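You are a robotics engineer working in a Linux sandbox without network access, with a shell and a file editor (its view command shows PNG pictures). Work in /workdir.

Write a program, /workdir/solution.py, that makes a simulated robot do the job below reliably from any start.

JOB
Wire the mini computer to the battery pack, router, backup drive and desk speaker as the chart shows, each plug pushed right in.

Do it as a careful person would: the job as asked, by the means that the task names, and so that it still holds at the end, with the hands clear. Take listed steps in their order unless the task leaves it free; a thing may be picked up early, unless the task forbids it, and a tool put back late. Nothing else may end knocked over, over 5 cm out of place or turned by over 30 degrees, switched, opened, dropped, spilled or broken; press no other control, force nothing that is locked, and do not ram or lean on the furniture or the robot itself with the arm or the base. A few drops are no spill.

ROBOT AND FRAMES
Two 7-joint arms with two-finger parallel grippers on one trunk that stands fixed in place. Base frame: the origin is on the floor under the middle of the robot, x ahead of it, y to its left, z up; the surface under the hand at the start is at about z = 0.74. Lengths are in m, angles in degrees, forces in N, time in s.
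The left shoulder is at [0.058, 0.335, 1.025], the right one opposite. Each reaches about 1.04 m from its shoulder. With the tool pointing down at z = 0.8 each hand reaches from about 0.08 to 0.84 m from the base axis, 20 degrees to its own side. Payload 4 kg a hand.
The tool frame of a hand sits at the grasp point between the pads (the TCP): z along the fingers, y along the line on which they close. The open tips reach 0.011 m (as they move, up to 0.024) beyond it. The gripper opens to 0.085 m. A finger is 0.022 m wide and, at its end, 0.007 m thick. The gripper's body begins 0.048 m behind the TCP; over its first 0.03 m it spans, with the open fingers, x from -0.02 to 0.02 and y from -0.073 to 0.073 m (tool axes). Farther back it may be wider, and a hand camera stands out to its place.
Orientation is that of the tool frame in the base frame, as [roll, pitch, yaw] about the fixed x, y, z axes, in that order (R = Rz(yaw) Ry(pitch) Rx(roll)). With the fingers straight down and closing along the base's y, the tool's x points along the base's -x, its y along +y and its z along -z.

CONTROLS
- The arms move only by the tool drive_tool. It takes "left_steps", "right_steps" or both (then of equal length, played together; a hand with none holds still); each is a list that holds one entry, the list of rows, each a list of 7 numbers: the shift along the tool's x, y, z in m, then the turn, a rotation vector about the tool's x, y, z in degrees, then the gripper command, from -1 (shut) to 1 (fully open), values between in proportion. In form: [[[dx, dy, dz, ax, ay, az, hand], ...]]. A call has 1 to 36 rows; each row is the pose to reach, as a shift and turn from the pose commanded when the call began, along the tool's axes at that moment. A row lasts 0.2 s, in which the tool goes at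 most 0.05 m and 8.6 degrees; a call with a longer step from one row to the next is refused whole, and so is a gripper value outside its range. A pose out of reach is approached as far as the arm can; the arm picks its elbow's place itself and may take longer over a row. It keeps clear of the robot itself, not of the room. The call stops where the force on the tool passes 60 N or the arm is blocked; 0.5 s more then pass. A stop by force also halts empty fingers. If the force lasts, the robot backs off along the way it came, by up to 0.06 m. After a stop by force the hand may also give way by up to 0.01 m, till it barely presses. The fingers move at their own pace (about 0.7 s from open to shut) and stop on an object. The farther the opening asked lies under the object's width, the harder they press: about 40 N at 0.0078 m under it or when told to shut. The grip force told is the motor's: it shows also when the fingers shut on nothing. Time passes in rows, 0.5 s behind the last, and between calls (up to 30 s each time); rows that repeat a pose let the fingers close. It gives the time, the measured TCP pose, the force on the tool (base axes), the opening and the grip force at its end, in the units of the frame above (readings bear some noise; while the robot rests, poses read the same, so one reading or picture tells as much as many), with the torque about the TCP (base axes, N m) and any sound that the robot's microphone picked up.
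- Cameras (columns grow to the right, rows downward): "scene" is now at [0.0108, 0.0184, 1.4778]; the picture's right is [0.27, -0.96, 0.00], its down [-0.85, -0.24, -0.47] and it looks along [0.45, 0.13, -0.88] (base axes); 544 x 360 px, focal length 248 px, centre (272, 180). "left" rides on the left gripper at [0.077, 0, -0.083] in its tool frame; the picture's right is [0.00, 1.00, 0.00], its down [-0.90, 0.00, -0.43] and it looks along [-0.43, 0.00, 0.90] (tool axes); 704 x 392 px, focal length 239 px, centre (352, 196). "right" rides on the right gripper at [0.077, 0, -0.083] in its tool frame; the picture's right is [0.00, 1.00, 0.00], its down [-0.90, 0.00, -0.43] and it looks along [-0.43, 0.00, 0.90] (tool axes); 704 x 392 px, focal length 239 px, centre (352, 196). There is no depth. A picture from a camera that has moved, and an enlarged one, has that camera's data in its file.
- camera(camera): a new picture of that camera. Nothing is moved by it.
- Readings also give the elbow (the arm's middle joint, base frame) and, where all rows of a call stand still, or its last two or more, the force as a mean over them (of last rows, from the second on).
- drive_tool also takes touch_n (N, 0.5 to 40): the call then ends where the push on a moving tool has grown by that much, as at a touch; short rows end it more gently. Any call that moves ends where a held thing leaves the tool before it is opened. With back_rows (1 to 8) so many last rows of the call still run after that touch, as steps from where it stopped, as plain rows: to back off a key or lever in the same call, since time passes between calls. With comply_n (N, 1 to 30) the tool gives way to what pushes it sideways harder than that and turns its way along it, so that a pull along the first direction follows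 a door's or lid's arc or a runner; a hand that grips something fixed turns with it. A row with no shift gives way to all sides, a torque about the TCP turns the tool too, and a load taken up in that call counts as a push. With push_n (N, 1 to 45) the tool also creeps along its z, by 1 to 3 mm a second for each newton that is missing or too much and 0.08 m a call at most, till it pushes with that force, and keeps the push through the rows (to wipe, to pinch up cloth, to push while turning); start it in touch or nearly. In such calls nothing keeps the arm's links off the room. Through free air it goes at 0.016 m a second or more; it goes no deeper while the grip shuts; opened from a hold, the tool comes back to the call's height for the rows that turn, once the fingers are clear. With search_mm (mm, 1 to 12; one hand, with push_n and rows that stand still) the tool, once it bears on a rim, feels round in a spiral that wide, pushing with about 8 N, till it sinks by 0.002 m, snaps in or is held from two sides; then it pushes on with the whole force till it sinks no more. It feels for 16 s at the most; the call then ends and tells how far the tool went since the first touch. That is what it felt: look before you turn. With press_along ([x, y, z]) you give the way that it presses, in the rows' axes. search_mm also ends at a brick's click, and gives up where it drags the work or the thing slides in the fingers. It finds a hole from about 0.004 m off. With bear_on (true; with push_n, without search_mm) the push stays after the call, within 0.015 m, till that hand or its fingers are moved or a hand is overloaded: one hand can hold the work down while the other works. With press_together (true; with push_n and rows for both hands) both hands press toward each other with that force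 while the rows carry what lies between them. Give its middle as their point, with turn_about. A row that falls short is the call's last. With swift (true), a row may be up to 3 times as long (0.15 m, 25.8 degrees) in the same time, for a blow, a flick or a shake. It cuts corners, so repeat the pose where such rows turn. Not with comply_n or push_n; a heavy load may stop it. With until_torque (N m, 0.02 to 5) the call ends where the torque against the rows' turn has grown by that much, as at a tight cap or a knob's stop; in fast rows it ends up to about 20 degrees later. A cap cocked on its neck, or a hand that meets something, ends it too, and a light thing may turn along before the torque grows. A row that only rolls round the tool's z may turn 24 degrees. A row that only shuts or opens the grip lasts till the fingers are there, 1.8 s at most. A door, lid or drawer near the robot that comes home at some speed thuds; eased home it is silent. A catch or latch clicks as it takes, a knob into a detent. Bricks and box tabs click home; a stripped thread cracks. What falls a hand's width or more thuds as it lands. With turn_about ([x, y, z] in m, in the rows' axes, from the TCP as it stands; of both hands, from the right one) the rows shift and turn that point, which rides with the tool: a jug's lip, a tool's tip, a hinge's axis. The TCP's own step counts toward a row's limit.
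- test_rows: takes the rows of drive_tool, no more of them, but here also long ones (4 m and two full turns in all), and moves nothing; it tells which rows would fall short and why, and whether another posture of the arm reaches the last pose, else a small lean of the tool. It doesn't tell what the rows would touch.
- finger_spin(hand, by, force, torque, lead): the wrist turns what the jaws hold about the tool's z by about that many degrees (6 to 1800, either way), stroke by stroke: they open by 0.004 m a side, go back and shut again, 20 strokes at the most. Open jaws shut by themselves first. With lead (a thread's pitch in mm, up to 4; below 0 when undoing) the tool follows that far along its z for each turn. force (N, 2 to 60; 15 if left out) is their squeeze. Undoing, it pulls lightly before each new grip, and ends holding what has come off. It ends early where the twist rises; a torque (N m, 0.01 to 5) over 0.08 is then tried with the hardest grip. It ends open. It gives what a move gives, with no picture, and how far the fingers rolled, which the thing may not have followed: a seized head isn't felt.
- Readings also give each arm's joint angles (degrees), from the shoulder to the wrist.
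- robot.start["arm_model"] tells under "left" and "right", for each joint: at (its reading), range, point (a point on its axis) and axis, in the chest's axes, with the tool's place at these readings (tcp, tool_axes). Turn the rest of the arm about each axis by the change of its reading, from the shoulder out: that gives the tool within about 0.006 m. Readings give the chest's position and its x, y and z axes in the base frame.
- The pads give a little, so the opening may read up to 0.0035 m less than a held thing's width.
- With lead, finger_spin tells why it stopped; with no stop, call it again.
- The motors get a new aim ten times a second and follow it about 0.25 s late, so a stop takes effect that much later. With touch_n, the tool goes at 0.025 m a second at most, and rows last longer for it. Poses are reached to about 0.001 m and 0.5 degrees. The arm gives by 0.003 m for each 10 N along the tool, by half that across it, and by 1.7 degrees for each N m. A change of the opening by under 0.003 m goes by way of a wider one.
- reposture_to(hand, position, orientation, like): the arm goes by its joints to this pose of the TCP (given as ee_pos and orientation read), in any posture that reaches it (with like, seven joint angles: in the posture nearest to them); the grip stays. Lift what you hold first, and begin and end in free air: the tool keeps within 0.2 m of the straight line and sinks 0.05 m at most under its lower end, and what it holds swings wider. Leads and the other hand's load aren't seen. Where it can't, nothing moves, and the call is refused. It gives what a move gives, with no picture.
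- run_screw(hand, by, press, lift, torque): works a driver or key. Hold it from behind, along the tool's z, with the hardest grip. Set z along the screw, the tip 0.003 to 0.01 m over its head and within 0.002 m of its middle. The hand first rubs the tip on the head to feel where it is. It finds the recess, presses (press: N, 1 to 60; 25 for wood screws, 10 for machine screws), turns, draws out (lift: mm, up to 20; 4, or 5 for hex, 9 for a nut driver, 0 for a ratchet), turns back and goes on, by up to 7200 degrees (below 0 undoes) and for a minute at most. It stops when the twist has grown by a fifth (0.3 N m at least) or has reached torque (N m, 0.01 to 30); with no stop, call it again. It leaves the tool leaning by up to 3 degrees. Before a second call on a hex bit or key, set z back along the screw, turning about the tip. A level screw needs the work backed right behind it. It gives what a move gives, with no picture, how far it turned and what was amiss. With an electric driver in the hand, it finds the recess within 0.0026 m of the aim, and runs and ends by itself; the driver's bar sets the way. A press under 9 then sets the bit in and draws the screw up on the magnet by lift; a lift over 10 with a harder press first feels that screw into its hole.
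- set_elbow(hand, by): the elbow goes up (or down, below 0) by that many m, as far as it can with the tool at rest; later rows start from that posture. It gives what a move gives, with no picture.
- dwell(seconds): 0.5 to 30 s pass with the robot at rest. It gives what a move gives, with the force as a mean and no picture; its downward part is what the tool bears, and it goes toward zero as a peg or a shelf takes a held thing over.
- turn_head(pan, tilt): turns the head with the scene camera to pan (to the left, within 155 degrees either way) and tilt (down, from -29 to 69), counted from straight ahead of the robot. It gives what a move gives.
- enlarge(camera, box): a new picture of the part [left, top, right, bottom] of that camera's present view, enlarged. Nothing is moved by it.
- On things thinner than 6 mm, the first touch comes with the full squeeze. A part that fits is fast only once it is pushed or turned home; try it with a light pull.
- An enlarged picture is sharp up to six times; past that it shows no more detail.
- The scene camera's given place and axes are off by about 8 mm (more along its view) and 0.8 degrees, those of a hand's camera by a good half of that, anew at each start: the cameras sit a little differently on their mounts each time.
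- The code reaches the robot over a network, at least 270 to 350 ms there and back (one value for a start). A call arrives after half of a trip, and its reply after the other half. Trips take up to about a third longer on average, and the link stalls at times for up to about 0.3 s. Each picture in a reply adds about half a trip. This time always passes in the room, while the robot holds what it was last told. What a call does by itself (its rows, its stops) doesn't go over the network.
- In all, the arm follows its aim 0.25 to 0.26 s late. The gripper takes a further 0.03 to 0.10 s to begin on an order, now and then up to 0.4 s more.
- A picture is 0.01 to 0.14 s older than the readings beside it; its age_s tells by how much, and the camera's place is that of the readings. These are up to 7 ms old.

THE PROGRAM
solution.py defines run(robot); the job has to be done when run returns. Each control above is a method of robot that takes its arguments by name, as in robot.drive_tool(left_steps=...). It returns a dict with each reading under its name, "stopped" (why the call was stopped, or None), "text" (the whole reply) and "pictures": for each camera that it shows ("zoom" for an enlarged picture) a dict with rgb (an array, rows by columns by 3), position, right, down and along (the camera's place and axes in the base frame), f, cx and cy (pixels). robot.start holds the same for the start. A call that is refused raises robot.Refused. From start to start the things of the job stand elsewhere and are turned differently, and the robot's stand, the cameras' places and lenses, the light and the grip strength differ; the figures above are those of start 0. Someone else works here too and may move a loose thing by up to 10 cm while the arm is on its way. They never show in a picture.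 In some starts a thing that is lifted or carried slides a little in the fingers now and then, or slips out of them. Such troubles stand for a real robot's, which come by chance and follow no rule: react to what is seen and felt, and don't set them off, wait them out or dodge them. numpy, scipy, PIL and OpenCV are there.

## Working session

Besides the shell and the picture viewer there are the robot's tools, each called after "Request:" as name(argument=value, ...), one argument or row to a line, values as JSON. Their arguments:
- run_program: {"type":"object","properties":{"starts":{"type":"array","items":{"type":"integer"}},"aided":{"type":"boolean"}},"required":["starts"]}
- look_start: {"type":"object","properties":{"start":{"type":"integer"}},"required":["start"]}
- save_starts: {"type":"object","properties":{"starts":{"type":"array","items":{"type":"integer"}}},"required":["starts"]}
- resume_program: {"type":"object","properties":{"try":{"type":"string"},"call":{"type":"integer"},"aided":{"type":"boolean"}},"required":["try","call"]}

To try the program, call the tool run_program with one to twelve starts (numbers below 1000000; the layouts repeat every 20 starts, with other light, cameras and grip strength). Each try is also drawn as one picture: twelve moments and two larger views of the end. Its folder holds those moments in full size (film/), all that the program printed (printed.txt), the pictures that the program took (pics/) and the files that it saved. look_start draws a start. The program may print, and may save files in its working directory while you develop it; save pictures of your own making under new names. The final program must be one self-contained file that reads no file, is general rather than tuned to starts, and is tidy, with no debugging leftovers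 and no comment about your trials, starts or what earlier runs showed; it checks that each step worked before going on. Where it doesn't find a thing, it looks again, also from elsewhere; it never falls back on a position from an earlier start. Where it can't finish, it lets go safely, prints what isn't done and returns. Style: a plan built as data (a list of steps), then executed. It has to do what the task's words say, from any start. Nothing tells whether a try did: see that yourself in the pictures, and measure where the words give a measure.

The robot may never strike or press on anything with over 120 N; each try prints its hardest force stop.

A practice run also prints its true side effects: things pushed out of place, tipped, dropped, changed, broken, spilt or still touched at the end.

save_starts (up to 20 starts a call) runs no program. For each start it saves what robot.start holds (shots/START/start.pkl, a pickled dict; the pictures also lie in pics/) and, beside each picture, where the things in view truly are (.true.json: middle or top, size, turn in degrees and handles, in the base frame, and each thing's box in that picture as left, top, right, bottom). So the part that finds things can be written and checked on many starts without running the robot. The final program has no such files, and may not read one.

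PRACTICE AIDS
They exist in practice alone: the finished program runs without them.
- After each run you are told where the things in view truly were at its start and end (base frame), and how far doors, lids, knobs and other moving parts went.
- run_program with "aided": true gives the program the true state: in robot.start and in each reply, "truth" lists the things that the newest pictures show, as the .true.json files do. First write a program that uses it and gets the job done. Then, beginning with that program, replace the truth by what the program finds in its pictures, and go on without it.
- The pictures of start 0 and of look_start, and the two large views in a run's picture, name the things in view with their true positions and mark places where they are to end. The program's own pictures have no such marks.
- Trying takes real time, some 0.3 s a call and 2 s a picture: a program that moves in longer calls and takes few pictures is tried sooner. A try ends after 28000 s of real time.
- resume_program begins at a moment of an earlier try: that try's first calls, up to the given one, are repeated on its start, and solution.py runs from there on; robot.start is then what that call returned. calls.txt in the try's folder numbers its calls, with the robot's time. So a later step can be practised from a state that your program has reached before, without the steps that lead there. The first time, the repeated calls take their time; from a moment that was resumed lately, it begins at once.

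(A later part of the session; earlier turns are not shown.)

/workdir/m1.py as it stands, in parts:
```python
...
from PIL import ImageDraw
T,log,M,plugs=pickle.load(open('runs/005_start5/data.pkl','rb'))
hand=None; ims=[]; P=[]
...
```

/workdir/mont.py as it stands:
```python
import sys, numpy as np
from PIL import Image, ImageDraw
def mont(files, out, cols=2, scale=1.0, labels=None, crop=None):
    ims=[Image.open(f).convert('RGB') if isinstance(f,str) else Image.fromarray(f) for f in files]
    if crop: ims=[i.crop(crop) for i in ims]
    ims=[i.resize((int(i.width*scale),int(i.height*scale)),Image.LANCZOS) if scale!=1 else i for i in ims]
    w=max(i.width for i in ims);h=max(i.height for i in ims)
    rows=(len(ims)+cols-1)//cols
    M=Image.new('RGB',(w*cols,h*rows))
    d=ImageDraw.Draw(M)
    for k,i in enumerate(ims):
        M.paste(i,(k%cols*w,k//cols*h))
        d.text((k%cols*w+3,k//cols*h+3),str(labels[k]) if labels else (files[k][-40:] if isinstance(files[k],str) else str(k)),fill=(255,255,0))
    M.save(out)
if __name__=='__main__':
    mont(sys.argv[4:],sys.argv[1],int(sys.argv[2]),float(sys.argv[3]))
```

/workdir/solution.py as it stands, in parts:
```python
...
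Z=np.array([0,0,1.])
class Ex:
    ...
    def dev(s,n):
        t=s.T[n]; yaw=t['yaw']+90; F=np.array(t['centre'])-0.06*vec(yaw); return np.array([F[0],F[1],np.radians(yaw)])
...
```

View /workdir/v/a.png

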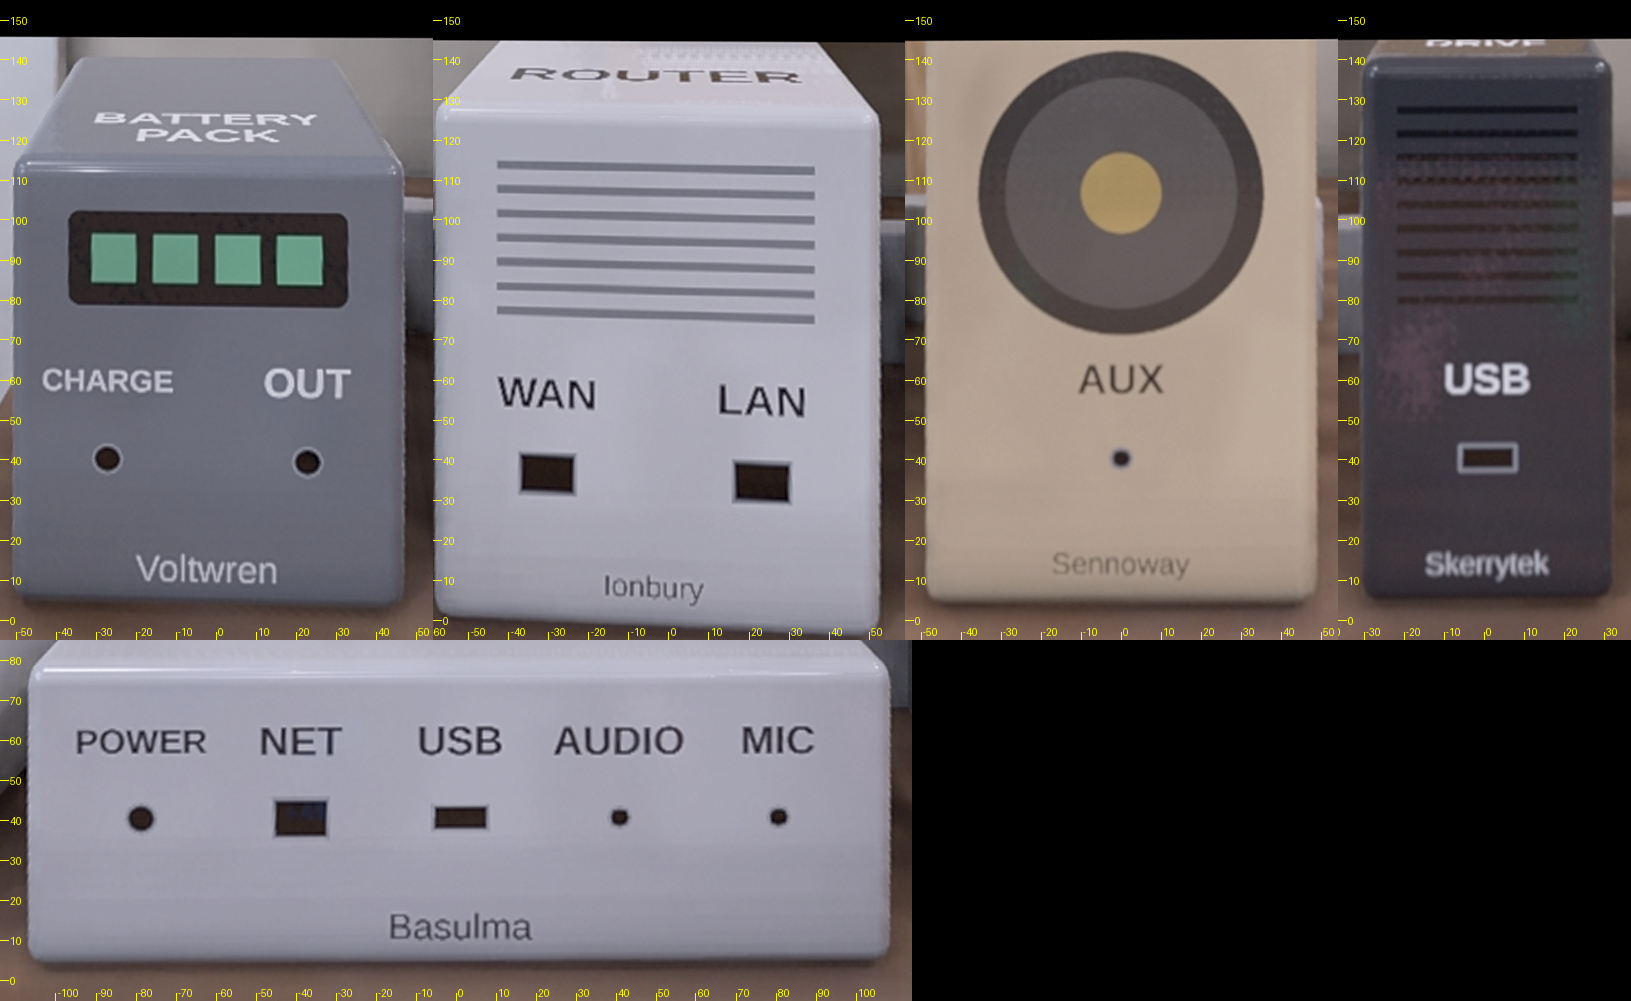

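View /workdir/v/b.png

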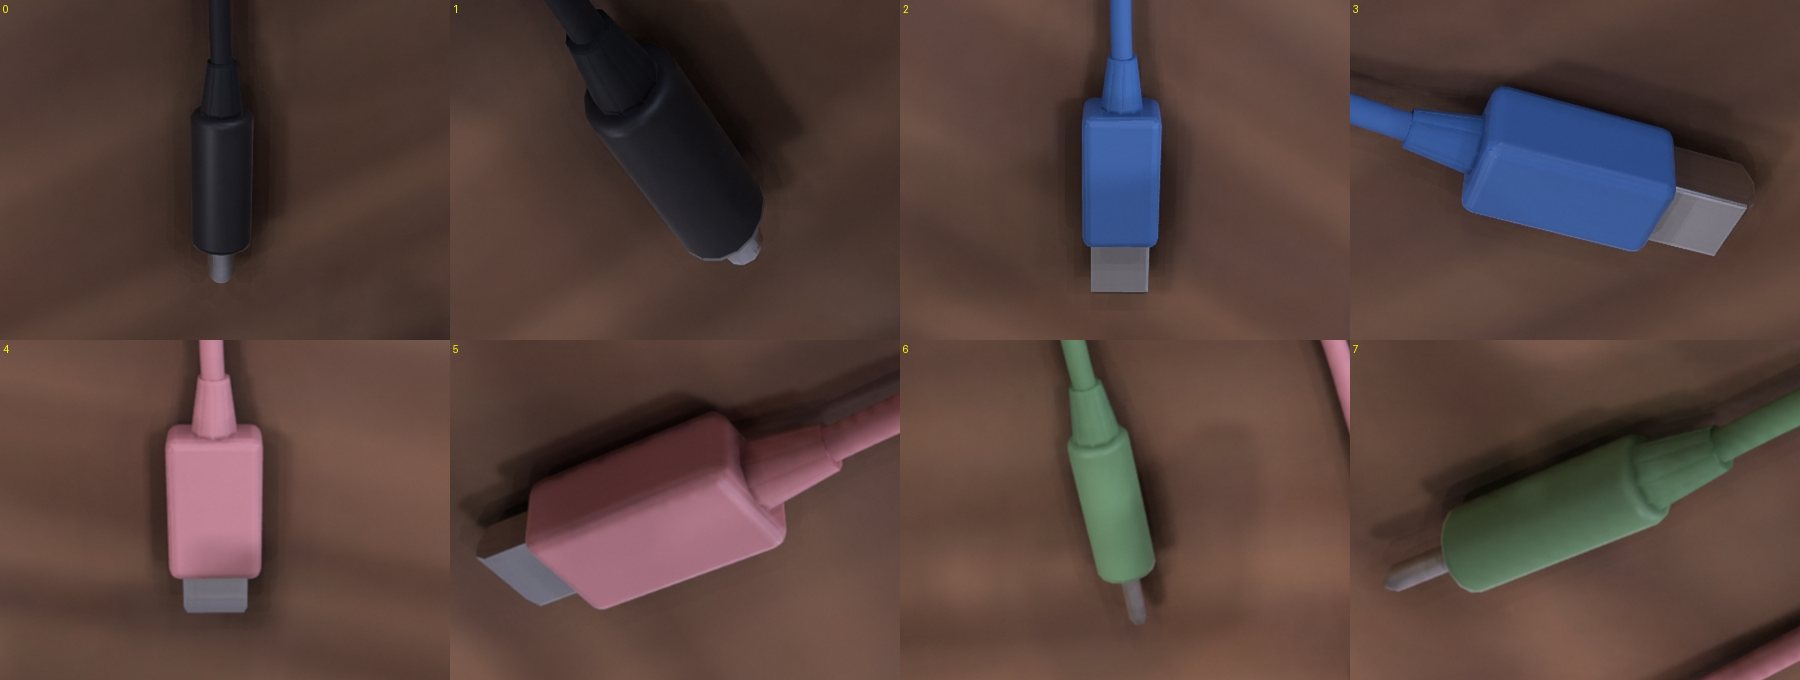

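```bash
cd /workdir; mkdir -p src
cat > src/a_head.py <<'E'
"""Wire the mini computer to the battery pack, router, backup drive and desk speaker.

The hand cameras find the devices by their printed fronts and calibrate themselves on the
computer's row of sockets. Each plug is then found by colour and shape, gripped from above,
lined up with its socket, pushed in until it snaps, and checked in a picture.
Lengths are in m (those of prints and plugs are written in mm), angles in degrees, forces in N.
"""
from dataclasses import dataclass, field, replace

import cv2
import numpy as np
from scipy import ndimage
from scipy.optimize import least_squares, minimize
from scipy.spatial.transform import Rotation

MM = 0.001
UP = np.array([0.0, 0.0, 1.0])
DESK_Z = 0.74
SOCKET_HEIGHT = 0.040
DEVICE_DEPTH = 0.12
COMPUTER = "mini computer"

# The wiring chart: each lead with the two sockets that it joins.
CHART = {
    "power": (("battery pack", "OUT"), (COMPUTER, "POWER")),
    "network": (("router", "LAN"), (COMPUTER, "NET")),
    "data": (("backup drive", "USB"), (COMPUTER, "USB")),
    "audio": (("desk speaker", "AUX"), (COMPUTER, "AUDIO")),
}


@dataclass(frozen=True)
class PlugShape:
    """A plug's measures in mm, and its log colour (red/green, blue/green) against the desk's."""
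    width: float
    height: float
    body: float
    tip: float
    hole: tuple
    round: bool
    colour: tuple
    sleeve: float = 10.0


PLUGS = {
    "power": PlugShape(12, 12, 28, 10, (6.3, 6.3), True, (-0.25, 0.28)),
    "network": PlugShape(15, 13, 27, 14, (12.7, 8.7), False, (-0.72, 0.70)),
    "data": PlugShape(17, 10, 27, 10, (13.0, 5.4), False, (0.16, 0.33)),
    "audio": PlugShape(11, 11, 28, 14, (4.3, 4.3), True, (-0.65, -0.12)),
}


@dataclass(frozen=True)
class Front:
    """A device's front in mm, u to the right of its middle and z over the desk; greys 0 to 1."""
    width: float
    height: float
    grey: float
    ink: float
    sockets: dict       # label: (u, lead, width of the label)
    brand: tuple        # text, width
    bars: tuple = ()    # u from, u to, z from, z to, grey
    discs: tuple = ()   # z, radius, grey


FRONTS = {
    COMPUTER: Front(220, 78, 0.62, 0.15,
                    {"POWER": (-80, "power", 32.6), "NET": (-40, "network", 20.6), "USB": (0, "data", 21),
                     "AUDIO": (40, "audio", 32.4), "MIC": (80, "audio", 18.4)}, ("Basulma", 36)),
    "battery pack": Front(100, 115, 0.33, 0.65, {"CHARGE": (-25, "power", 32.8), "OUT": (25, "power", 21.6)},
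                          ("Voltwren", 35),
                          bars=((-35, 35, 79, 102.5, 0.1),
                                *((u, u + 11.3, 84.5, 97, 0.5) for u in (-29, -13.4, 2.1, 17.7)))),
    "router": Front(110, 130, 0.7, 0.15, {"WAN": (-26, "network", 24), "LAN": (26, "network", 21.4)},
                    ("Ionbury", 24), bars=tuple((-38.5, 38.5, z - 1, z + 1, 0.38) for z in range(80, 117, 6))),
    "backup drive": Front(65, 140, 0.17, 0.65, {"USB": (0, "data", 21.4)}, ("Skerrytek", 31),
                          bars=tuple((-22.6, 22.6, z - 1, z + 1, 0.09) for z in range(80, 129, 6))),
    "desk speaker": Front(100, 150, 0.6, 0.17, {"AUX": (0, "audio", 21.4)}, ("Sennoway", 34),
                          discs=((106.3, 35.2, 0.2), (106.3, 29, 0.29), (106.3, 10, 0.55))),
}


# ---------------------------------------------------------------- geometry

def ahead(yaw):
    """The level unit vector with this heading."""
    return np.array([np.cos(np.radians(yaw)), np.sin(np.radians(yaw)), 0.0])


def turn(axes, *angles):
    return Rotation.from_euler(axes, angles if len(angles) > 1 else angles[0], degrees=True).as_matrix()


def wrap(angle):
    return (angle + 180.0) % 360.0 - 180.0


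def tool_axes(yaw, lean):
    """Fingers down and leaning toward the heading yaw, with the camera behind them."""
    return turn("yz", -lean, yaw) @ np.diag([-1.0, 1.0, -1.0])


@dataclass(frozen=True)
class Device:
    """A device's place: the middle of its front's foot, and the heading into its sockets."""
    name: str
    x: float
    y: float
    yaw: float

    def point(self, u, z=SOCKET_HEIGHT):
        """Points of the front, u to the right and z up."""
        return (np.array([self.x, self.y, DESK_Z]) + np.multiply.outer(u, ahead(self.yaw - 90))
                + np.multiply.outer(z, UP))

    def socket(self, label):
        return self.point(FRONTS[self.name].sockets[label][0] * MM)

    def moved(self, right=0.0, back=0.0, turned=0.0):
        x, y, _ = self.point(right) + back * ahead(self.yaw)
        return Device(self.name, x, y, self.yaw + turned)

    def distance(self, points):
        """How far the points lie outside the device's box."""
        front = FRONTS[self.name]
        half = np.array([DEVICE_DEPTH, front.width * MM, front.height * MM]) / 2
        middle = self.point(0.0, half[2]) + half[0] * ahead(self.yaw)
        beyond = np.abs((points - middle) @ turn("z", self.yaw)) - half
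        return np.linalg.norm(np.maximum(beyond, 0), axis=-1) + np.minimum(beyond.max(-1), 0)


class View:
    """A picture and its camera, corrected by the mount's error (shift and turn in camera axes)."""

    def __init__(self, picture, mount):
        self.picture = picture
        u, _, vt = np.linalg.svd(np.array([picture["right"], picture["down"], picture["along"]]).T)
        self.axes = u @ vt @ Rotation.from_rotvec(mount[3:]).as_matrix()
        self.position = picture["position"] + u @ vt @ mount[:3]
        self.lens = np.array([[picture["f"], 0, picture["cx"] - 0.5],
                              [0, picture["f"], picture["cy"] - 0.5], [0, 0, 1]])
        self.rgb = picture["rgb"]

    @cached_property
    def grey(self):
        return self.rgb.astype(np.float32).mean(2)

    def project(self, points):
        rays = (points - self.position) @ self.axes @ self.lens.T
        return rays[..., :2] / np.maximum(rays[..., 2:], 1e-3)

    def on_level(self, pixel, z):
        """Where the ray of a pixel meets the level z."""
        ray = self.axes @ np.linalg.solve(self.lens, [*pixel, 1.0])
        return self.position + ray * (z - self.position[2]) / ray[2]

    def pixel_size(self, point):
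        return (point - self.position) @ self.axes[:, 2] / self.lens[0, 0]

    def shows(self, points, margin=2):
        pixels = self.project(points)
        return ((pixels > margin) & (pixels < np.array(self.rgb.shape[1::-1]) - 1 - margin)).all(-1)

    def flatten(self, image, corner, column, row, shape, outside=None):
        """Resample the image on a plane in the room, given by its first pixel and its two steps."""
        mapping = self.lens @ self.axes.T @ np.array([column, row, corner - self.position]).T
        border = {"borderMode": cv2.BORDER_REPLICATE} if outside is None else {"borderValue": outside}
        return cv2.warpPerspective(image, mapping, (int(shape[1]), int(shape[0])),
                                   flags=cv2.INTER_LINEAR | cv2.WARP_INVERSE_MAP, **border)

E
sed -i 's/^from dataclasses import dataclass, field, replace/from dataclasses import dataclass, replace\nfrom functools import cached_property, lru_cache/' src/a_head.py
cat > src/b_devices.py <<'E'

# ---------------------------------------------------------------- seeing the devices

DRAWN_PER_MM = 10


def draw_text(canvas, columns, rows, text, ink):
    sheet = np.zeros((160, 110 * len(text)), np.uint8)
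    cv2.putText(sheet, text, (20, 110), cv2.FONT_HERSHEY_SIMPLEX, 3, 255, 11 if text.isupper() else 7)
    x, y, w, h = cv2.boundingRect(sheet[:116])
    patch = canvas[rows, columns]
    cover = cv2.resize(sheet[y:y + h, x:x + w], patch.shape[::-1], interpolation=cv2.INTER_AREA) / 255
    patch += (ink - patch) * cover


@lru_cache
def drawn_front(name):
    """A grey drawing of what is printed on a device's front."""
    front = FRONTS[name]
    canvas = np.full((round(front.height * DRAWN_PER_MM), round(front.width * DRAWN_PER_MM)), front.grey, np.float32)
    us = (np.arange(canvas.shape[1]) + 0.5) / DRAWN_PER_MM - front.width / 2
    zs = front.height - (np.arange(canvas.shape[0]) + 0.5) / DRAWN_PER_MM

    def span(values, middle, size):
        inside = np.flatnonzero(np.abs(values - middle) < size / 2)
        return slice(inside[0], inside[-1] + 1)

    def disc(u, z, radius, grey):
        canvas[np.hypot(us - u, (zs - z)[:, None]) < radius] = grey

    for u0, u1, z0, z1, grey in front.bars:
        canvas[span(zs, (z0 + z1) / 2, z1 - z0), span(us, (u0 + u1) / 2, u1 - u0)] = grey
    for z, radius, grey in front.discs:
        disc(0, z, radius, grey)
    text, width = front.brand
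    draw_text(canvas, span(us, 0, width), span(zs, 13.7, 6), text, (2 * front.ink + front.grey) / 3)
    for label, (u, lead, width) in front.sockets.items():
        draw_text(canvas, span(us, u, width), span(zs, 60, min(7.5, 1.1 * width / len(label))), label, front.ink)
        wide, high = PLUGS[lead].hole
        for rim, grey in ((1.6, 0.48), (0.0, 0.07)):
            if PLUGS[lead].round:
                disc(u, SOCKET_HEIGHT / MM, (wide + rim) / 2, grey)
            else:
                canvas[span(zs, SOCKET_HEIGHT / MM, high + rim), span(us, u, wide + rim)] = grey
    return canvas


def contrast(grey, blur, surround):
    """Local contrast, free of the light's level and of soft shadows."""
    mean = cv2.GaussianBlur(grey, (0, 0), surround)
    return np.tanh(2.5 * (cv2.GaussianBlur(grey, (0, 0), blur) - mean) / (mean + 8))


class Pattern:
    """A part of a drawn front (u from, u to, z from, z to, in mm) to be matched at one scale."""

    def __init__(self, name, step, part=None, surround=4.0):
        front = FRONTS[name]
        left, right, low, high = part or (6 - front.width / 2, front.width / 2 - 6, 8, front.height - 7)
        self.step, self.left, self.high, self.surround = step, left + step / 2, high - step / 2, surround
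        self.shape = round((high - low) / step), round((right - left) / step)
        self.margin = int(2 * surround)
        scale = step * DRAWN_PER_MM
        x0 = (self.left + front.width / 2) * DRAWN_PER_MM - 0.5 - self.margin * scale
        y0 = (front.height - self.high) * DRAWN_PER_MM - 0.5 - self.margin * scale
        drawing = cv2.warpAffine(cv2.GaussianBlur(255 * drawn_front(name), (0, 0), scale / 2),
                                 np.array([[scale, 0, x0], [0, scale, y0]]),
                                 (self.shape[1] + 2 * self.margin, self.shape[0] + 2 * self.margin),
                                 flags=cv2.INTER_LINEAR | cv2.WARP_INVERSE_MAP, borderMode=cv2.BORDER_REPLICATE)
        self.image = self.inner(contrast(drawing, 0.8, surround))

    def inner(self, image):
        return image[self.margin:-self.margin, self.margin:-self.margin]

    def scores(self, view, device, sideways=0, upward=0):
        """The match for each shift in the front's plane, up to so many steps either way."""
        more_u, more_z = self.margin + sideways, self.margin + upward
        corner = device.point((self.left - more_u * self.step) * MM, (self.high + more_z * self.step) * MM)
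        flat = view.flatten(view.grey, corner, self.step * MM * ahead(device.yaw - 90), -self.step * MM * UP,
                            (self.shape[0] + 2 * more_z, self.shape[1] + 2 * more_u))
        seen = self.inner(contrast(flat, 0.7, self.surround))
        products = cv2.matchTemplate(seen, self.image, cv2.TM_CCORR)
        power = cv2.matchTemplate(seen ** 2, np.ones_like(self.image), cv2.TM_CCORR)
        own = float((self.image ** 2).sum())
        return products / np.sqrt(own * (power + 0.05 * own))


@lru_cache
def front_pattern(name, step, top=None):
    front = FRONTS[name]
    high = min(top or front.height, front.height - 7)
    return Pattern(name, step, (6 - front.width / 2, front.width / 2 - 6, 8, high))


def search_device(view, guess, sideways, depth, turns, step=2.0, top=None):
    """The best match of a front within these distances and turns of a guess, and its score."""
    pattern = front_pattern(guess.name, step, top)
    reach = int(sideways / MM / step)
    best = (-1.0, guess)
    for turned in turns:
        for back in np.arange(-depth, depth + MM, 1.5 * step * MM):
            trial = guess.moved(turned=turned).moved(back=back)
            scores = pattern.scores(view, trial, reach)[0]
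            if scores.max() > best[0]:
                best = (float(scores.max()), trial.moved(right=(scores.argmax() - reach) * step * MM))
    return best


def refine_device(view, device, step, top=None):
    """Move and turn a device that is nearly right until its front matches best."""
    pattern = front_pattern(device.name, step, top)

    def placed(change):
        return device.moved(change[0] * MM, change[1] * MM, change[2])

    best = minimize(lambda change: -pattern.scores(view, placed(change))[0, 0], np.zeros(3), method="Nelder-Mead",
                    options={"initial_simplex": np.vstack([np.zeros(3), np.diag([step, step, 2 * step])]),
                             "xatol": 0.03, "fatol": 1e-4})
    return -best.fun, placed(best.x)


@lru_cache
def socket_pattern(name, label):
    u, lead, _ = FRONTS[name].sockets[label]
    wide, high = np.array(PLUGS[lead].hole) / 2 + 1.8
    z = SOCKET_HEIGHT / MM
    return Pattern(name, 0.2, (u - wide, u + wide, z - high, z + high), surround=6.0)


def find_socket(view, device, label, within=0.004):
    """The pixel of a socket's middle, or None where it doesn't show near its expected place."""
    pattern = socket_pattern(device.name, label)
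    reach = int(within / MM / pattern.step)
    scores = pattern.scores(view, device, reach, reach)
    row, column = np.unravel_index(scores.argmax(), scores.shape)
    if scores[row, column] < 0.6 or not (0 < row < 2 * reach and 0 < column < 2 * reach):
        return None

    def peak(before, at, after):
        return (before - after) / (2 * (before - 2 * at + after))

    right = column - reach + peak(*scores[row, column - 1:column + 2])
    down = row - reach + peak(*scores[row - 1:row + 2, column])
    place = device.socket(label) + pattern.step * MM * (right * ahead(device.yaw - 90) - down * UP)
    return view.project(place) if view.shows(place, 10) else None


def solve_mount(sightings, computer):
    """The camera's mount error and the computer's place, from sightings (picture, label, pixel)."""
    def placed(x):
        return replace(computer, x=x[6], y=x[7], yaw=x[8])

    def misses(x):
        device, views = placed(x), {}
        pixels = [views.setdefault(id(picture), View(picture, x[:6])).project(device.socket(label)) - pixel
                  for picture, label, pixel in sightings]
        return np.concatenate([*pixels, x[:3] / 0.05, x[3:6] / 0.05])

    fit = least_squares(misses, [0] * 6 + [computer.x, computer.y, computer.yaw], loss="soft_l1", f_scale=0.3,
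                        x_scale=[MM] * 8 + [0.1])
    return fit.x[:6], placed(fit.x), float(np.median(np.abs(fit.fun[:-6])))

E
cat > t_dev.py <<'E'
import pickle,glob,time
exec(open('src/a_head.py').read()+open('src/b_devices.py').read())
np.set_printoptions(precision=2,suppress=True,linewidth=200)
def true_dev(t):
    yaw=t['yaw']+90; F=np.array(t['centre'])-0.06*ahead(yaw); return Device(t['name'],F[0],F[1],yaw)
def diff(d,t): return '(%.1f %.1f %.1f)'%((d.x-t.x)*1e3,(d.y-t.y)*1e3,d.yaw-t.yaw)
if __name__=='__main__':
  for f in sorted(glob.glob('runs/003*/data.pkl')):
    T,log=pickle.load(open(f,'rb')); hand=None; views={'left':[],'right':[]}; Z={'left':[],'right':[]}; S={}
    for tag,c,p,r in log:
        if c!='zoom':hand=c
        if tag in('mini computer','cal'): views[hand].append(p)
        if c=='zoom': Z[hand].append((tag,p))
        if tag=='survey': S[hand]=p
    for h in views:
        d0=true_dev(T[COMPUTER]); sight=[]; t0=time.time()
        for p in views[h]:
            v=View(p,np.zeros(6)); s,d=search_device(v,d0,0.03,0.025,[0],1.5); s,d=refine_device(v,d,1.0)
            for l in FRONTS[COMPUTER].sockets:
                px=find_socket(v,d,l)
                if px is not None: sight.append((p,l,px))
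        m,d,e=solve_mount(sight,d0); out=[f[9:15],h,len(sight),'%.2f'%e,m[:3]*1e3,diff(d,d0),'|']
        for n,p in Z[h]:
            t=true_dev(T[n]); v=View(p,m); s,d=search_device(v,t.moved(0.004,0.005,3),0.03,0.02,[-8,-4,0,4,8],1.5,95); s,d=refine_device(v,d,1.0,95); s,d=refine_device(v,d,0.5,95)
            e=[]
            for l in FRONTS[n].sockets:
                px=find_socket(v,d,l); e.append(None if px is None else np.round((v.on_level(px,0.78)-d.socket(l))[:2]*1e3,1).tolist())
            out+=[n[:4],'%.2f'%s,diff(d,t),e[:2]]
        print(*out,'%.1fs'%(time.time()-t0))
        out=[]
        for n in FRONTS:
            s,d=search_device(View(S[h],np.zeros(6)),Device(n,0.6,0,0),0.5,0.15,range(-20,21,5)); out+=[n[:4],'%.2f'%s,diff(d,true_dev(T[n]))]
        print('    ',*out,'%.1fs'%(time.time()-t0))
E
python3 t_dev.py
```

```text
start0 left 17 0.05 [ 5.55 -1.96  1.85] (-0.8 1.5 -0.4) | batt 0.89 (-1.6 1.5 0.4) [[0.9, -0.1], [0.7, -0.0]] rout 0.86 (-1.6 1.7 -0.0) [[0.8, -0.1], [0.7, 0.1]] mini 0.68 (-1.3 1.6 -0.5) [[0.4, -0.2], [0.5, -0.1]] 3.8s
     mini 0.56 (-0.0 -5.9 -2.0) batt 0.83 (-1.2 -3.1 2.0) rout 0.62 (-2.3 -3.6 -2.0) back 0.68 (3.2 -5.7 -1.0) desk 0.64 (4.0 -7.5 -2.0) 17.8s
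start0 right 17 0.05 [1.49 0.62 1.86] (-1.5 1.7 -0.6) | desk 0.89 (-1.4 2.2 -0.4) [[0.4, 0.1]] back 0.79 (-1.6 2.2 -0.8) [[0.2, -0.1]] mini 0.64 (-2.0 1.8 -0.8) [[0.3, -0.2], [0.4, -0.1]] 2.9s
     mini 0.73 (-0.0 6.1 -2.0) batt 0.85 (4.6 16.2 2.0) rout 0.67 (1.9 10.0 -2.0) back 0.74 (-0.0 5.5 -1.0) desk 0.87 (-2.0 4.1 3.0) 16.7s
start2 left 18 0.04 [ 4.75 -1.7   5.83] (-0.8 0.3 -0.5) | batt 0.90 (-1.3 0.4 -0.5) [[0.6, -0.2], [0.6, -0.1]] rout 0.87 (-1.6 1.0 -0.7) [[0.6, -0.0], [0.6, 0.0]] mini 0.70 (-1.3 0.5 -0.6) [[0.4, -0.1], [0.4, -0.1]] 3.1s
     mini 0.71 (0.0 -4.0 0.0) batt 0.90 (3.0 -0.0 1.0) rout 0.74 (1.3 -3.1 0.0) back 0.77 (-1.0 -7.0 -2.0) desk 0.91 (-0.6 -7.6 -1.0) 17.6s
start2 right 20 0.03 [-1.1   4.12  5.13] (0.0 -0.4 -0.4) | desk 0.88 (0.4 0.1 -0.5) [[0.3, -0.0]] back 0.82 (-0.1 -0.4 -0.1) [[0.1, -0.0]] mini 0.62 (-0.5 -0.3 -0.6) [[0.2, -0.1], [0.4, -0.1]] 3.4s
     mini 0.49 (3.0 0.0 0.0) batt 0.86 (3.0 2.0 1.0) rout 0.69 (1.6 0.9 0.0) back 0.84 (1.5 -0.8 -2.0) desk 0.85 (3.4 -2.2 -1.0) 18.3s
start3 left 20 0.05 [-3.59  0.37  4.95] (-0.5 -0.6 0.3) | batt 0.90 (-1.5 -0.9 0.4) [[0.6, -0.1], [0.7, -0.0]] rout 0.87 (-1.4 -1.5 1.0) [[0.9, 0.1], [0.7, 0.1]] mini 0.64 (-1.0 -0.5 0.2) [[0.4, -0.1], [0.5, -0.1]] 2.8s
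     mini 0.44 (26.0 -385.9 -2.0) batt 0.80 (-5.8 4.8 0.0) rout 0.65 (-4.0 5.0 -1.0) back 0.74 (-3.4 4.5 -3.0) desk 0.35 (-11.0 143.1 -2.0) 16.8s
start3 right 14 0.04 [-1.02  4.46 -7.99] (-1.0 -0.2 0.1) | desk 0.91 (-1.0 0.1 0.0) [[0.2, 0.0]] back 0.84 (-2.0 -0.9 0.4) [[0.2, -0.1]] mini 0.59 (-1.6 -0.2 -0.0) [[0.4, -0.1], [0.5, -0.0]] 3.3s
     mini 0.43 (-7.0 2.1 -2.0) batt 0.72 (-10.4 -11.6 0.0) rout 0.60 (-7.0 -5.0 -1.0) back 0.73 (-7.6 6.2 2.0) desk 0.84 (-8.7 12.7 3.0) 17.9s
start4 left 15 0.05 [-6.06 -3.58  2.2 ] (-0.5 0.2 0.5) | batt 0.86 (-2.3 -0.2 0.8) [[0.8, -0.2], [0.8, 0.1]] rout 0.85 (-1.1 -0.2 0.3) [[0.8, 0.0], [0.5, 0.1]] mini 0.68 (-1.0 0.3 0.3) [[0.1, -0.2], [0.3, -0.1]] 3.3s
     mini 0.57 (8.0 2.0 -1.0) batt 0.81 (8.0 8.0 0.0) rout 0.63 (7.6 5.5 -2.0) back 0.58 (8.4 -0.3 4.0) desk 0.49 (6.7 -0.6 0.0) 18.0s
start4 right 19 0.03 [-1.57  0.39  3.48] (-0.6 0.8 -0.0) | desk 0.91 (-0.4 1.7 -0.2) [[0.2, -0.0]] back 0.88 (-0.6 0.9 -0.1) [[0.2, -0.0]] mini 0.68 (-1.2 0.8 -0.1) [[0.4, -0.1], [0.5, -0.0]] 2.7s
     mini 0.66 (-1.0 2.0 -1.0) batt 0.82 (-1.0 4.0 0.0) rout 0.68 (-1.8 2.3 -2.0) back 0.75 (-0.8 0.9 4.0) desk 0.87 (0.4 -0.9 0.0) 16.0s
start5 left 20 0.02 [-2.31 -2.87 -7.61] (0.8 -1.4 0.5) | batt 0.90 (0.2 -1.1 0.8) [[0.6, -0.0], [0.6, 0.0]] rout 0.86 (-0.4 -0.6 -0.1) [[0.9, -0.0], [0.9, 0.1]] mini 0.65 (0.2 -1.3 0.5) [[0.6, -0.1], [0.5, -0.0]] 3.1s
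     mini 0.67 (-1.0 0.0 0.0) batt 0.65 (-0.4 -4.3 -2.0) rout 0.64 (1.2 -1.3 -3.0) back 0.75 (-1.2 4.8 2.0) desk 0.89 (-1.0 8.0 0.0) 16.6s
start5 right 19 0.03 [1.04 1.36 6.89] (1.6 -0.8 0.4) | desk 0.91 (1.0 0.6 -0.1) [[0.3, -0.0]] back 0.84 (1.2 -0.6 0.5) [[0.2, -0.1]] mini 0.72 (1.1 -0.7 0.4) [[0.4, -0.1], [0.5, -0.0]] 2.9s
     mini 0.64 (-1.0 0.0 0.0) batt 0.81 (1.7 6.0 -2.0) rout 0.69 (1.7 4.6 -3.0) back 0.71 (-0.2 -0.8 -3.0) desk 0.65 (-0.4 -1.8 5.0) 16.6s
```

```bash
cd /workdir; cat > col.py <<'E'
import json,pickle,numpy as np,cv2
np.set_printoptions(precision=2,suppress=True,linewidth=200)
from lib0 import proj
D={}
def f(x):
    x=np.log(np.asarray(x,float)+3); return np.array([x[0]-x[1],x[2]-x[1],x.mean()])
for s in range(20):
    d=pickle.load(open(f'shots/{s}/start.pkl','rb'))
    for c in('left','right'):
        p=d['pictures'][c]; im=p['rgb']
        T=[t for t in json.load(open(f'shots/{s}/pics/000_{c}.true.json'))['things'] if 'plug' in t['name']]
        for t in T:
            l,tp,r,b=t['box']; u,v=(l+r)//2,(tp+b)//2
            if abs(u-352)>200 or v>235 or v<20: continue
            desk=f(np.median(im[max(v-60,0):v+5,u-60:u+60].reshape(-1,3),0))
            D.setdefault(t['name'],[]).append(f(im[v-1:v+2,u-1:u+2].reshape(-1,3).mean(0))-desk); D.setdefault('desk',[]).append(desk)
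for k,v in D.items(): print(k,len(v),*np.percentile(v,[0,10,50,90,100],axis=0))
E
python3 col.py
```

```text
Traceback (most recent call last):
  File "/workdir/col.py", line 13, in <module>
    l,tp,r,b=t['box']; u,v=(l+r)//2,(tp+b)//2
             ~^^^^^^^
KeyError: 'box'
```

```bash
cd /workdir; sed -i "s/if 'plug' in t\['name'\]\]/if 'plug' in t['name'] and 'box' in t]/" col.py; python3 col.py
```

```text
power plug 44 [-0.28  0.19 -0.61] [-0.28  0.22 -0.55] [-0.25  0.25 -0.44] [-0.23  0.29 -0.29] [-0.21  0.35 -0.19]
desk 222 [ 0.18 -0.32  3.84] [ 0.27 -0.28  4.1 ] [ 0.33 -0.22  4.27] [ 0.38 -0.14  4.47] [ 0.49 -0.09  4.78]
network plug 66 [-0.72  0.52 -0.  ] [-0.7   0.59  0.16] [-0.67  0.63  0.24] [-0.62  0.67  0.3 ] [-0.53  0.68  0.37]
data plug 71 [-0.03  0.19  0.48] [0.07 0.21 0.53] [0.08 0.25 0.58] [0.1  0.28 0.64] [0.12 0.3  0.68]
audio plug 41 [-0.58 -0.12  0.06] [-0.55 -0.1   0.18] [-0.52 -0.08  0.26] [-0.49 -0.04  0.32] [-0.45  0.01  0.39]
```

```bash
cd /workdir; python3 - <<'E'
s=open('src/a_head.py').read()
s=s.replace('(-0.25, 0.28)','(-0.25, 0.25)').replace('(-0.72, 0.70)','(-0.67, 0.63)').replace('(0.16, 0.33)','(0.10, 0.26)').replace('(-0.65, -0.12)','(-0.54, -0.08)')
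s=s.replace('''    def __init__(self, picture, mount):
        self.picture = picture
''','''    def __init__(self, picture, mount, fingers=()):
        self.picture, self.fingers = picture, fingers
''')
s=s.replace('''    def project(self, points):''','''    @cached_property
    def colours(self):
        """For each pixel the logs of red/green, of blue/green and of the brightness."""
        red, green, blue = np.log(cv2.GaussianBlur(self.rgb.astype(np.float32), (0, 0), 0.6) + 3).transpose(2, 0, 1)
        return np.dstack([red - green, blue - green, (red + green + blue) / 3])

    def covered(self, solids, margin=0.0):
        """The mask of the pixels that convex solids, each given by its corners, cover."""
        mask = np.zeros(self.rgb.shape[:2], np.uint8)
        for corners in solids:
            hull = cv2.convexHull(np.clip(self.project(corners), -2e4, 2e4).round().astype(np.int32))
            cv2.fillConvexPoly(mask, hull, 1)
            thickness = 2 * margin / max(self.pixel_size(corners.mean(0)), 2e-5)
            cv2.polylines(mask, [hull], True, 1, int(thickness) + 1)
        return mask > 0

    def project(self, points):''')
s+='''
@dataclass(frozen=True, eq=False)
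class Plug:
    """A plug's place: the middle of its body's front end, and its axes (x toward the tip, z up)."""
    lead: str
    nose: np.ndarray
    axes: np.ndarray

    @property
    def shape(self):
        return PLUGS[self.lead]

    @property
    def yaw(self):
        return float(np.degrees(np.arctan2(self.axes[1, 0], self.axes[0, 0])))

    @property
    def pitch(self):
        return float(np.degrees(np.arcsin(self.axes[2, 0])))

    @property
    def middle(self):
        return self.along(-self.shape.body / 2)

    @property
    def tip(self):
        return self.along(self.shape.tip)

    def along(self, millimetres):
        return self.nose + np.multiply.outer(millimetres, MM * self.axes[:, 0])

    def placed(self, points):
        return self.nose + points @ self.axes.T

    def carried(self, position, axes):
        """This plug, given in a frame, as seen from outside that frame."""
        return Plug(self.lead, position + axes @ self.nose, axes @ self.axes)

    def seen_from(self, position, axes):
        return Plug(self.lead, axes.T @ (self.nose - position), axes.T @ self.axes)


def lying_plug(lead, middle, yaw):
    shape = PLUGS[lead]
    middle = np.array([middle[0], middle[1], DESK_Z + shape.height * MM / 2])
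    return Plug(lead, middle + shape.body * MM / 2 * ahead(yaw), turn("z", yaw))


def seated_plug(device, label):
    return Plug(FRONTS[device.name].sockets[label][1], device.socket(label), turn("z", device.yaw))

'''
open('src/a_head.py','w').write(s)
E
cat > src/c_plugs.py <<'E'

# ---------------------------------------------------------------- seeing the plugs

@lru_cache
def plug_solids(lead):
    """The corners of a plug's body, of its sleeve and of the first bit of its cable, in its own frame."""
    shape = PLUGS[lead]
    angles = np.radians(np.arange(7.5, 360, 15))
    circle = np.stack([np.cos(angles), np.sin(angles)], 1)

    def ring(x, radius, straight=(0.0, 0.0)):
        return np.column_stack([np.full(len(circle), x), radius * circle + np.sign(circle) * straight]) * MM

    corner = shape.width / 2 if shape.round else 1.5
    straight = (shape.width / 2 - corner, shape.height / 2 - corner)
    rear, end = -shape.body, -shape.body - shape.sleeve
    body = [ring(x, corner - inset, straight) for x, inset in ((0, 0.8), (-0.8, 0), (rear + 1, 0), (rear, 1))]
    return (np.vstack(body), np.vstack([ring(rear, 3.9), ring(end, 2.7)]),
            np.vstack([ring(end + 1, 2.8), ring(end - 10, 4.0)]))


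def likeness(colours, lead, desk):
    """How much each colour is that of this lead rather than the desk's or another lead's, 0 to 1."""
    colours = colours - desk
    own = np.array(PLUGS[lead].colour)
    result = np.ones(colours.shape[:-1])
    for other in [(0.0, 0.0)] + [shape.colour for name, shape in PLUGS.items() if name != lead]:
        way = own - other
        share = (colours[..., :2] - other) @ way / (way @ way)
        result = np.minimum(result, 2 * share - 0.5)
    if lead == "power":
        result = np.minimum(result, (0.05 - colours[..., 2]) / 0.25)
    return np.clip(result, 0, 1).astype(np.float32)


def outline(view, plug):
    """Points on the outline of a plug's coloured parts, in its own frame, and their outward normals."""
    solids = plug_solids(plug.lead)
    pixels = [view.project(plug.placed(corners)).astype(np.float32) for corners in solids]
    orders = [cv2.convexHull(p, returnPoints=False)[:, 0] for p in pixels]
    spacing = 0.8 * MM / view.pixel_size(plug.middle)
    points, normals = [], []
    for k in (0, 1):
        loop = np.append(orders[k], orders[k][0])
        edges = np.diff(pixels[k][loop], axis=0)
        run = np.append(0, np.cumsum(np.linalg.norm(edges, axis=1)))
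        for at in np.arange(spacing / 2, run[-1], spacing):
            i = np.searchsorted(run, at) - 1
            share = (at - run[i]) / (run[i + 1] - run[i])
            pixel = tuple(map(float, pixels[k][loop[i]] + share * edges[i]))
            if all(cv2.pointPolygonTest(pixels[j][orders[j]], pixel, True) < -spacing for j in range(3) if j != k):
                normal = np.array([edges[i, 1], -edges[i, 0]]) / (run[i + 1] - run[i])
                points.append((1 - share) * solids[k][loop[i]] + share * solids[k][loop[i + 1]])
                normals.append(normal * np.sign(normal @ (pixel - pixels[k].mean(0))))
    return np.array(points), np.array(normals)


def find_edges(image, pixels, normals, reach, depth):
    """Along each normal, how far off the image falls from 1 to 0 (all in pixels), and where it does."""
    step = min(0.5, depth / 2)
    side = max(2, round(depth / step))
    offsets = step * np.arange(-round(reach / step) - side, round(reach / step) + side + 1)
    at = (pixels[:, None] + offsets[:, None] * normals[:, None]).astype(np.float32)
    profiles = cv2.remap(image, at[..., 0], at[..., 1], cv2.INTER_LINEAR, borderValue=np.nan)
    sums = np.pad(np.cumsum(np.nan_to_num(profiles, nan=0.5), 1), ((0, 0), (1, 0)))
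    inside, outside = sums[:, side:-side] - sums[:, :-2 * side], sums[:, 2 * side:] - sums[:, side:-side]
    places = offsets[side:len(offsets) - side + 1] - step / 2
    falls = (inside - outside) / side
    best = (falls - 0.15 * np.abs(places) / reach).argmax(1)
    rows = np.arange(len(best))
    return places[best] + step * (inside + outside - side)[rows, best], falls[rows, best] > 0.45


def fit_plug(view, image, plug, slack, reaches=(4.0, 2.0, 1.0)):
    """Fit a plug's outline to a likeness image; also gives the share of the outline that was found.

    slack tells how far it is likely to be off along its x, y, z (mm) and about them (degrees).
    """
    slack = np.array(slack, float)
    free = slack > 0
    size = view.pixel_size(plug.middle) / MM

    def changed(x):
        change = np.zeros(6)
        change[free] = x
        axes = plug.axes @ Rotation.from_rotvec(change[3:], degrees=True).as_matrix()
        return Plug(plug.lead, plug.middle + plug.axes @ change[:3] * MM + plug.shape.body * MM / 2 * axes[:, 0], axes)

    x, share = np.zeros(free.sum()), 0.0
    for reach in reaches:
        points, normals = outline(view, changed(x))
        pixels = view.project(changed(x).placed(points))
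        offsets, found = find_edges(image, pixels, normals, max(reach / size, 2), max(1.0 / size, 1.5))
        if found.sum() < 10:
            return plug, 0.0
        edges = (pixels + offsets[:, None] * normals)[found]

        def misses(trial):
            gaps = (view.project(changed(trial).placed(points[found])) - edges) * normals[found]
            return np.append(size * gaps.sum(1), 0.5 * trial / slack[free])

        fit = least_squares(misses, x, loss="soft_l1", f_scale=max(0.15, 0.4 * size))
        x = fit.x
        share = np.sum(np.abs(fit.fun[:found.sum()]) < 0.5 + 0.7 * size) / len(points)
    return changed(x), float(share)


class DeskMap:
    """A picture as seen from straight above, at the height of a lying plug; rows run along y."""

    def __init__(self, view, low, high, step):
        self.view, self.step = view, step
        self.corner = np.array([low[0], low[1], DESK_Z + 5 * MM])
        self.shape = round((high[1] - low[1]) / step), round((high[0] - low[0]) / step)

    def flatten(self, image):
        return self.view.flatten(image.astype(np.float32), self.corner, [self.step, 0, 0], [0, self.step, 0],
                                 self.shape, outside=0)

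    def point(self, row, column):
        return self.corner + self.step * np.array([column, row, 0])


def plug_kernel(lead, yaw, step):
    """Weights that favour a plug's body and cable with nothing of their colour beside or before them."""
    shape = PLUGS[lead]
    grid = np.arange(-round(42 * MM / step), round(42 * MM / step) + 1) * step / MM
    c, s, _ = ahead(yaw)
    x, y = c * grid + s * grid[:, None], np.abs(c * grid[:, None] - s * grid)
    half, wide = shape.body / 2, shape.width / 2
    zones = (((np.abs(x) < half - 1) & (y < wide - 0.5), 1.0),
             ((x < -half) & (x > -half - 22) & (y < 2.2), 0.4),
             ((np.abs(x) < half) & (y > wide + 5) & (y < wide + 10), -0.5),
             ((x > half + 6) & (x < half + 18) & (y < wide + 3), -0.5),
             ((x < -half - 8) & (x > -half - 24) & (y > 6) & (y < 12), -0.5))
    return sum(zone * weight / zone.sum() for zone, weight in zones).astype(np.float32) / 1.4


def spot_plugs(view, image, lead, low, high):
    """The plugs of a lead that lie within a rectangle of the desk, each with a score, best first."""
    desk = DeskMap(view, low, high, 1.5 * MM)
    flat = desk.flatten(image)
    yaws = np.arange(-180, 180, 15)
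    responses = np.array([cv2.filter2D(flat, -1, plug_kernel(lead, yaw, desk.step), borderType=cv2.BORDER_CONSTANT)
                          for yaw in yaws])
    best = responses.max(0)
    peaks = np.argwhere((best == ndimage.maximum_filter(best, 15)) & (best > 0.4))
    found = []
    for row, column in sorted(peaks, key=lambda peak: -best[tuple(peak)])[:6]:
        guess = lying_plug(lead, desk.point(row, column), yaws[responses[:, row, column].argmax()])
        plug, share = fit_plug(view, image, guess, (5, 5, 0, 0, 0, 15))
        if all(np.linalg.norm(plug.middle - other.middle) > 0.01 for _, other in found):
            found.append(((share + best[row, column]) / 2, plug))
    return sorted(found, key=lambda entry: -entry[0])

E
cat > t_dims.py <<'E'
import pickle
exec(open('src/a_head.py').read()+open('src/b_devices.py').read()+open('src/c_plugs.py').read())
from mont import mont
np.set_printoptions(precision=2,suppress=True,linewidth=200)
def overlay(v,plug,img=None,col=(255,255,0)):
    im=v.rgb.copy() if img is None else img
    pts,n=outline(v,plug)
    for p in v.project(plug.placed(pts)): cv2.circle(im,(int(round(p[0])),int(round(p[1]))),0,col,-1)
    p=v.project(plug.tip); cv2.circle(im,(int(round(p[0])),int(round(p[1]))),2,(255,0,0),-1)
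    return im
if __name__=='__main__':
  T,log,M,plugs=pickle.load(open('runs/005_start5/data.pkl','rb')); hand=None; ims=[]
  for tag,c,p,r in log:
    if c!='zoom': hand=c; continue
    if 'plug' not in tag: continue
    lead=tag.split()[0]; v=View(p,M[hand]); desk=np.median(v.colours.reshape(-1,3),0); im=likeness(v.colours,lead,desk)
    c=v.on_level((352,196),0.745); f=spot_plugs(v,im,lead,c-0.05,c+0.05); s,pl=f[0]
    t=min([t for t in r['truth'] if t['name']==tag],key=lambda t:np.linalg.norm(t['centre']-pl.nose))
    out=[]
    base=PLUGS[lead]
    for L in (25,26,27,28,29,30):
        PLUGS[lead]=replace(base,body=L); plug_solids.cache_clear(); q,sh=fit_plug(v,im,pl,(5,5,0,0,0,15))
        pts,n=outline(v,q); o,ok=find_edges(im,v.project(q.placed(pts)),n,6,4); out.append('%d:%.2f'%(L,np.abs(o[ok]).mean()))
    PLUGS[lead]=base; plug_solids.cache_clear()
    print(lead,len(f),'%.2f'%s,'centre rel nose',(t['centre']-pl.nose)@pl.axes*1e3,'%.1f'%(pl.yaw-t['yaw']-90),out)
    ims.append(overlay(v,pl,(v.rgb*0.7+im[...,None]*60).astype(np.uint8)))
  mont(ims,'v/b.png',4,1,crop=(130,30,580,370))
E
python3 t_dims.py
```

```text
power 1 0.96 centre rel nose [-15.01   0.59   0.  ] 0.3 ['25:1.22', '26:1.11', '27:0.81', '28:0.55', '29:0.60', '30:0.94']
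power 1 0.90 centre rel nose [-14.33   0.54   0.  ] 0.3 ['25:3.30', '26:2.99', '27:2.68', '28:2.66', '29:3.07', '30:3.26']
network 1 0.98 centre rel nose [-12.35   0.89  -0.5 ] -0.3 ['25:0.59', '26:0.66', '27:0.36', '28:0.70', '29:0.58', '30:0.59']
network 2 0.97 centre rel nose [-12.33   0.45  -0.5 ] -0.1 ['25:1.81', '26:2.26', '27:1.46', '28:1.79', '29:1.42', '30:1.58']
data 1 0.96 centre rel nose [-14.36   0.61   0.  ] 0.7 ['25:2.06', '26:2.31', '27:1.77', '28:1.62', '29:2.04', '30:1.51']
data 1 0.95 centre rel nose [-14.34   0.79   0.  ] -0.0 ['25:1.74', '26:2.23', '27:1.56', '28:1.70', '29:1.44', '30:1.28']
audio 2 0.98 centre rel nose [-13.77   0.73  -0.5 ] -0.3 ['25:1.24', '26:1.37', '27:1.15', '28:0.95', '29:0.76', '30:0.82']
audio 1 0.98 centre rel nose [-13.95   0.23  -0.5 ] -0.4 ['25:1.04', '26:0.98', '27:0.99', '28:0.70', '29:0.56', '30:0.80']
```

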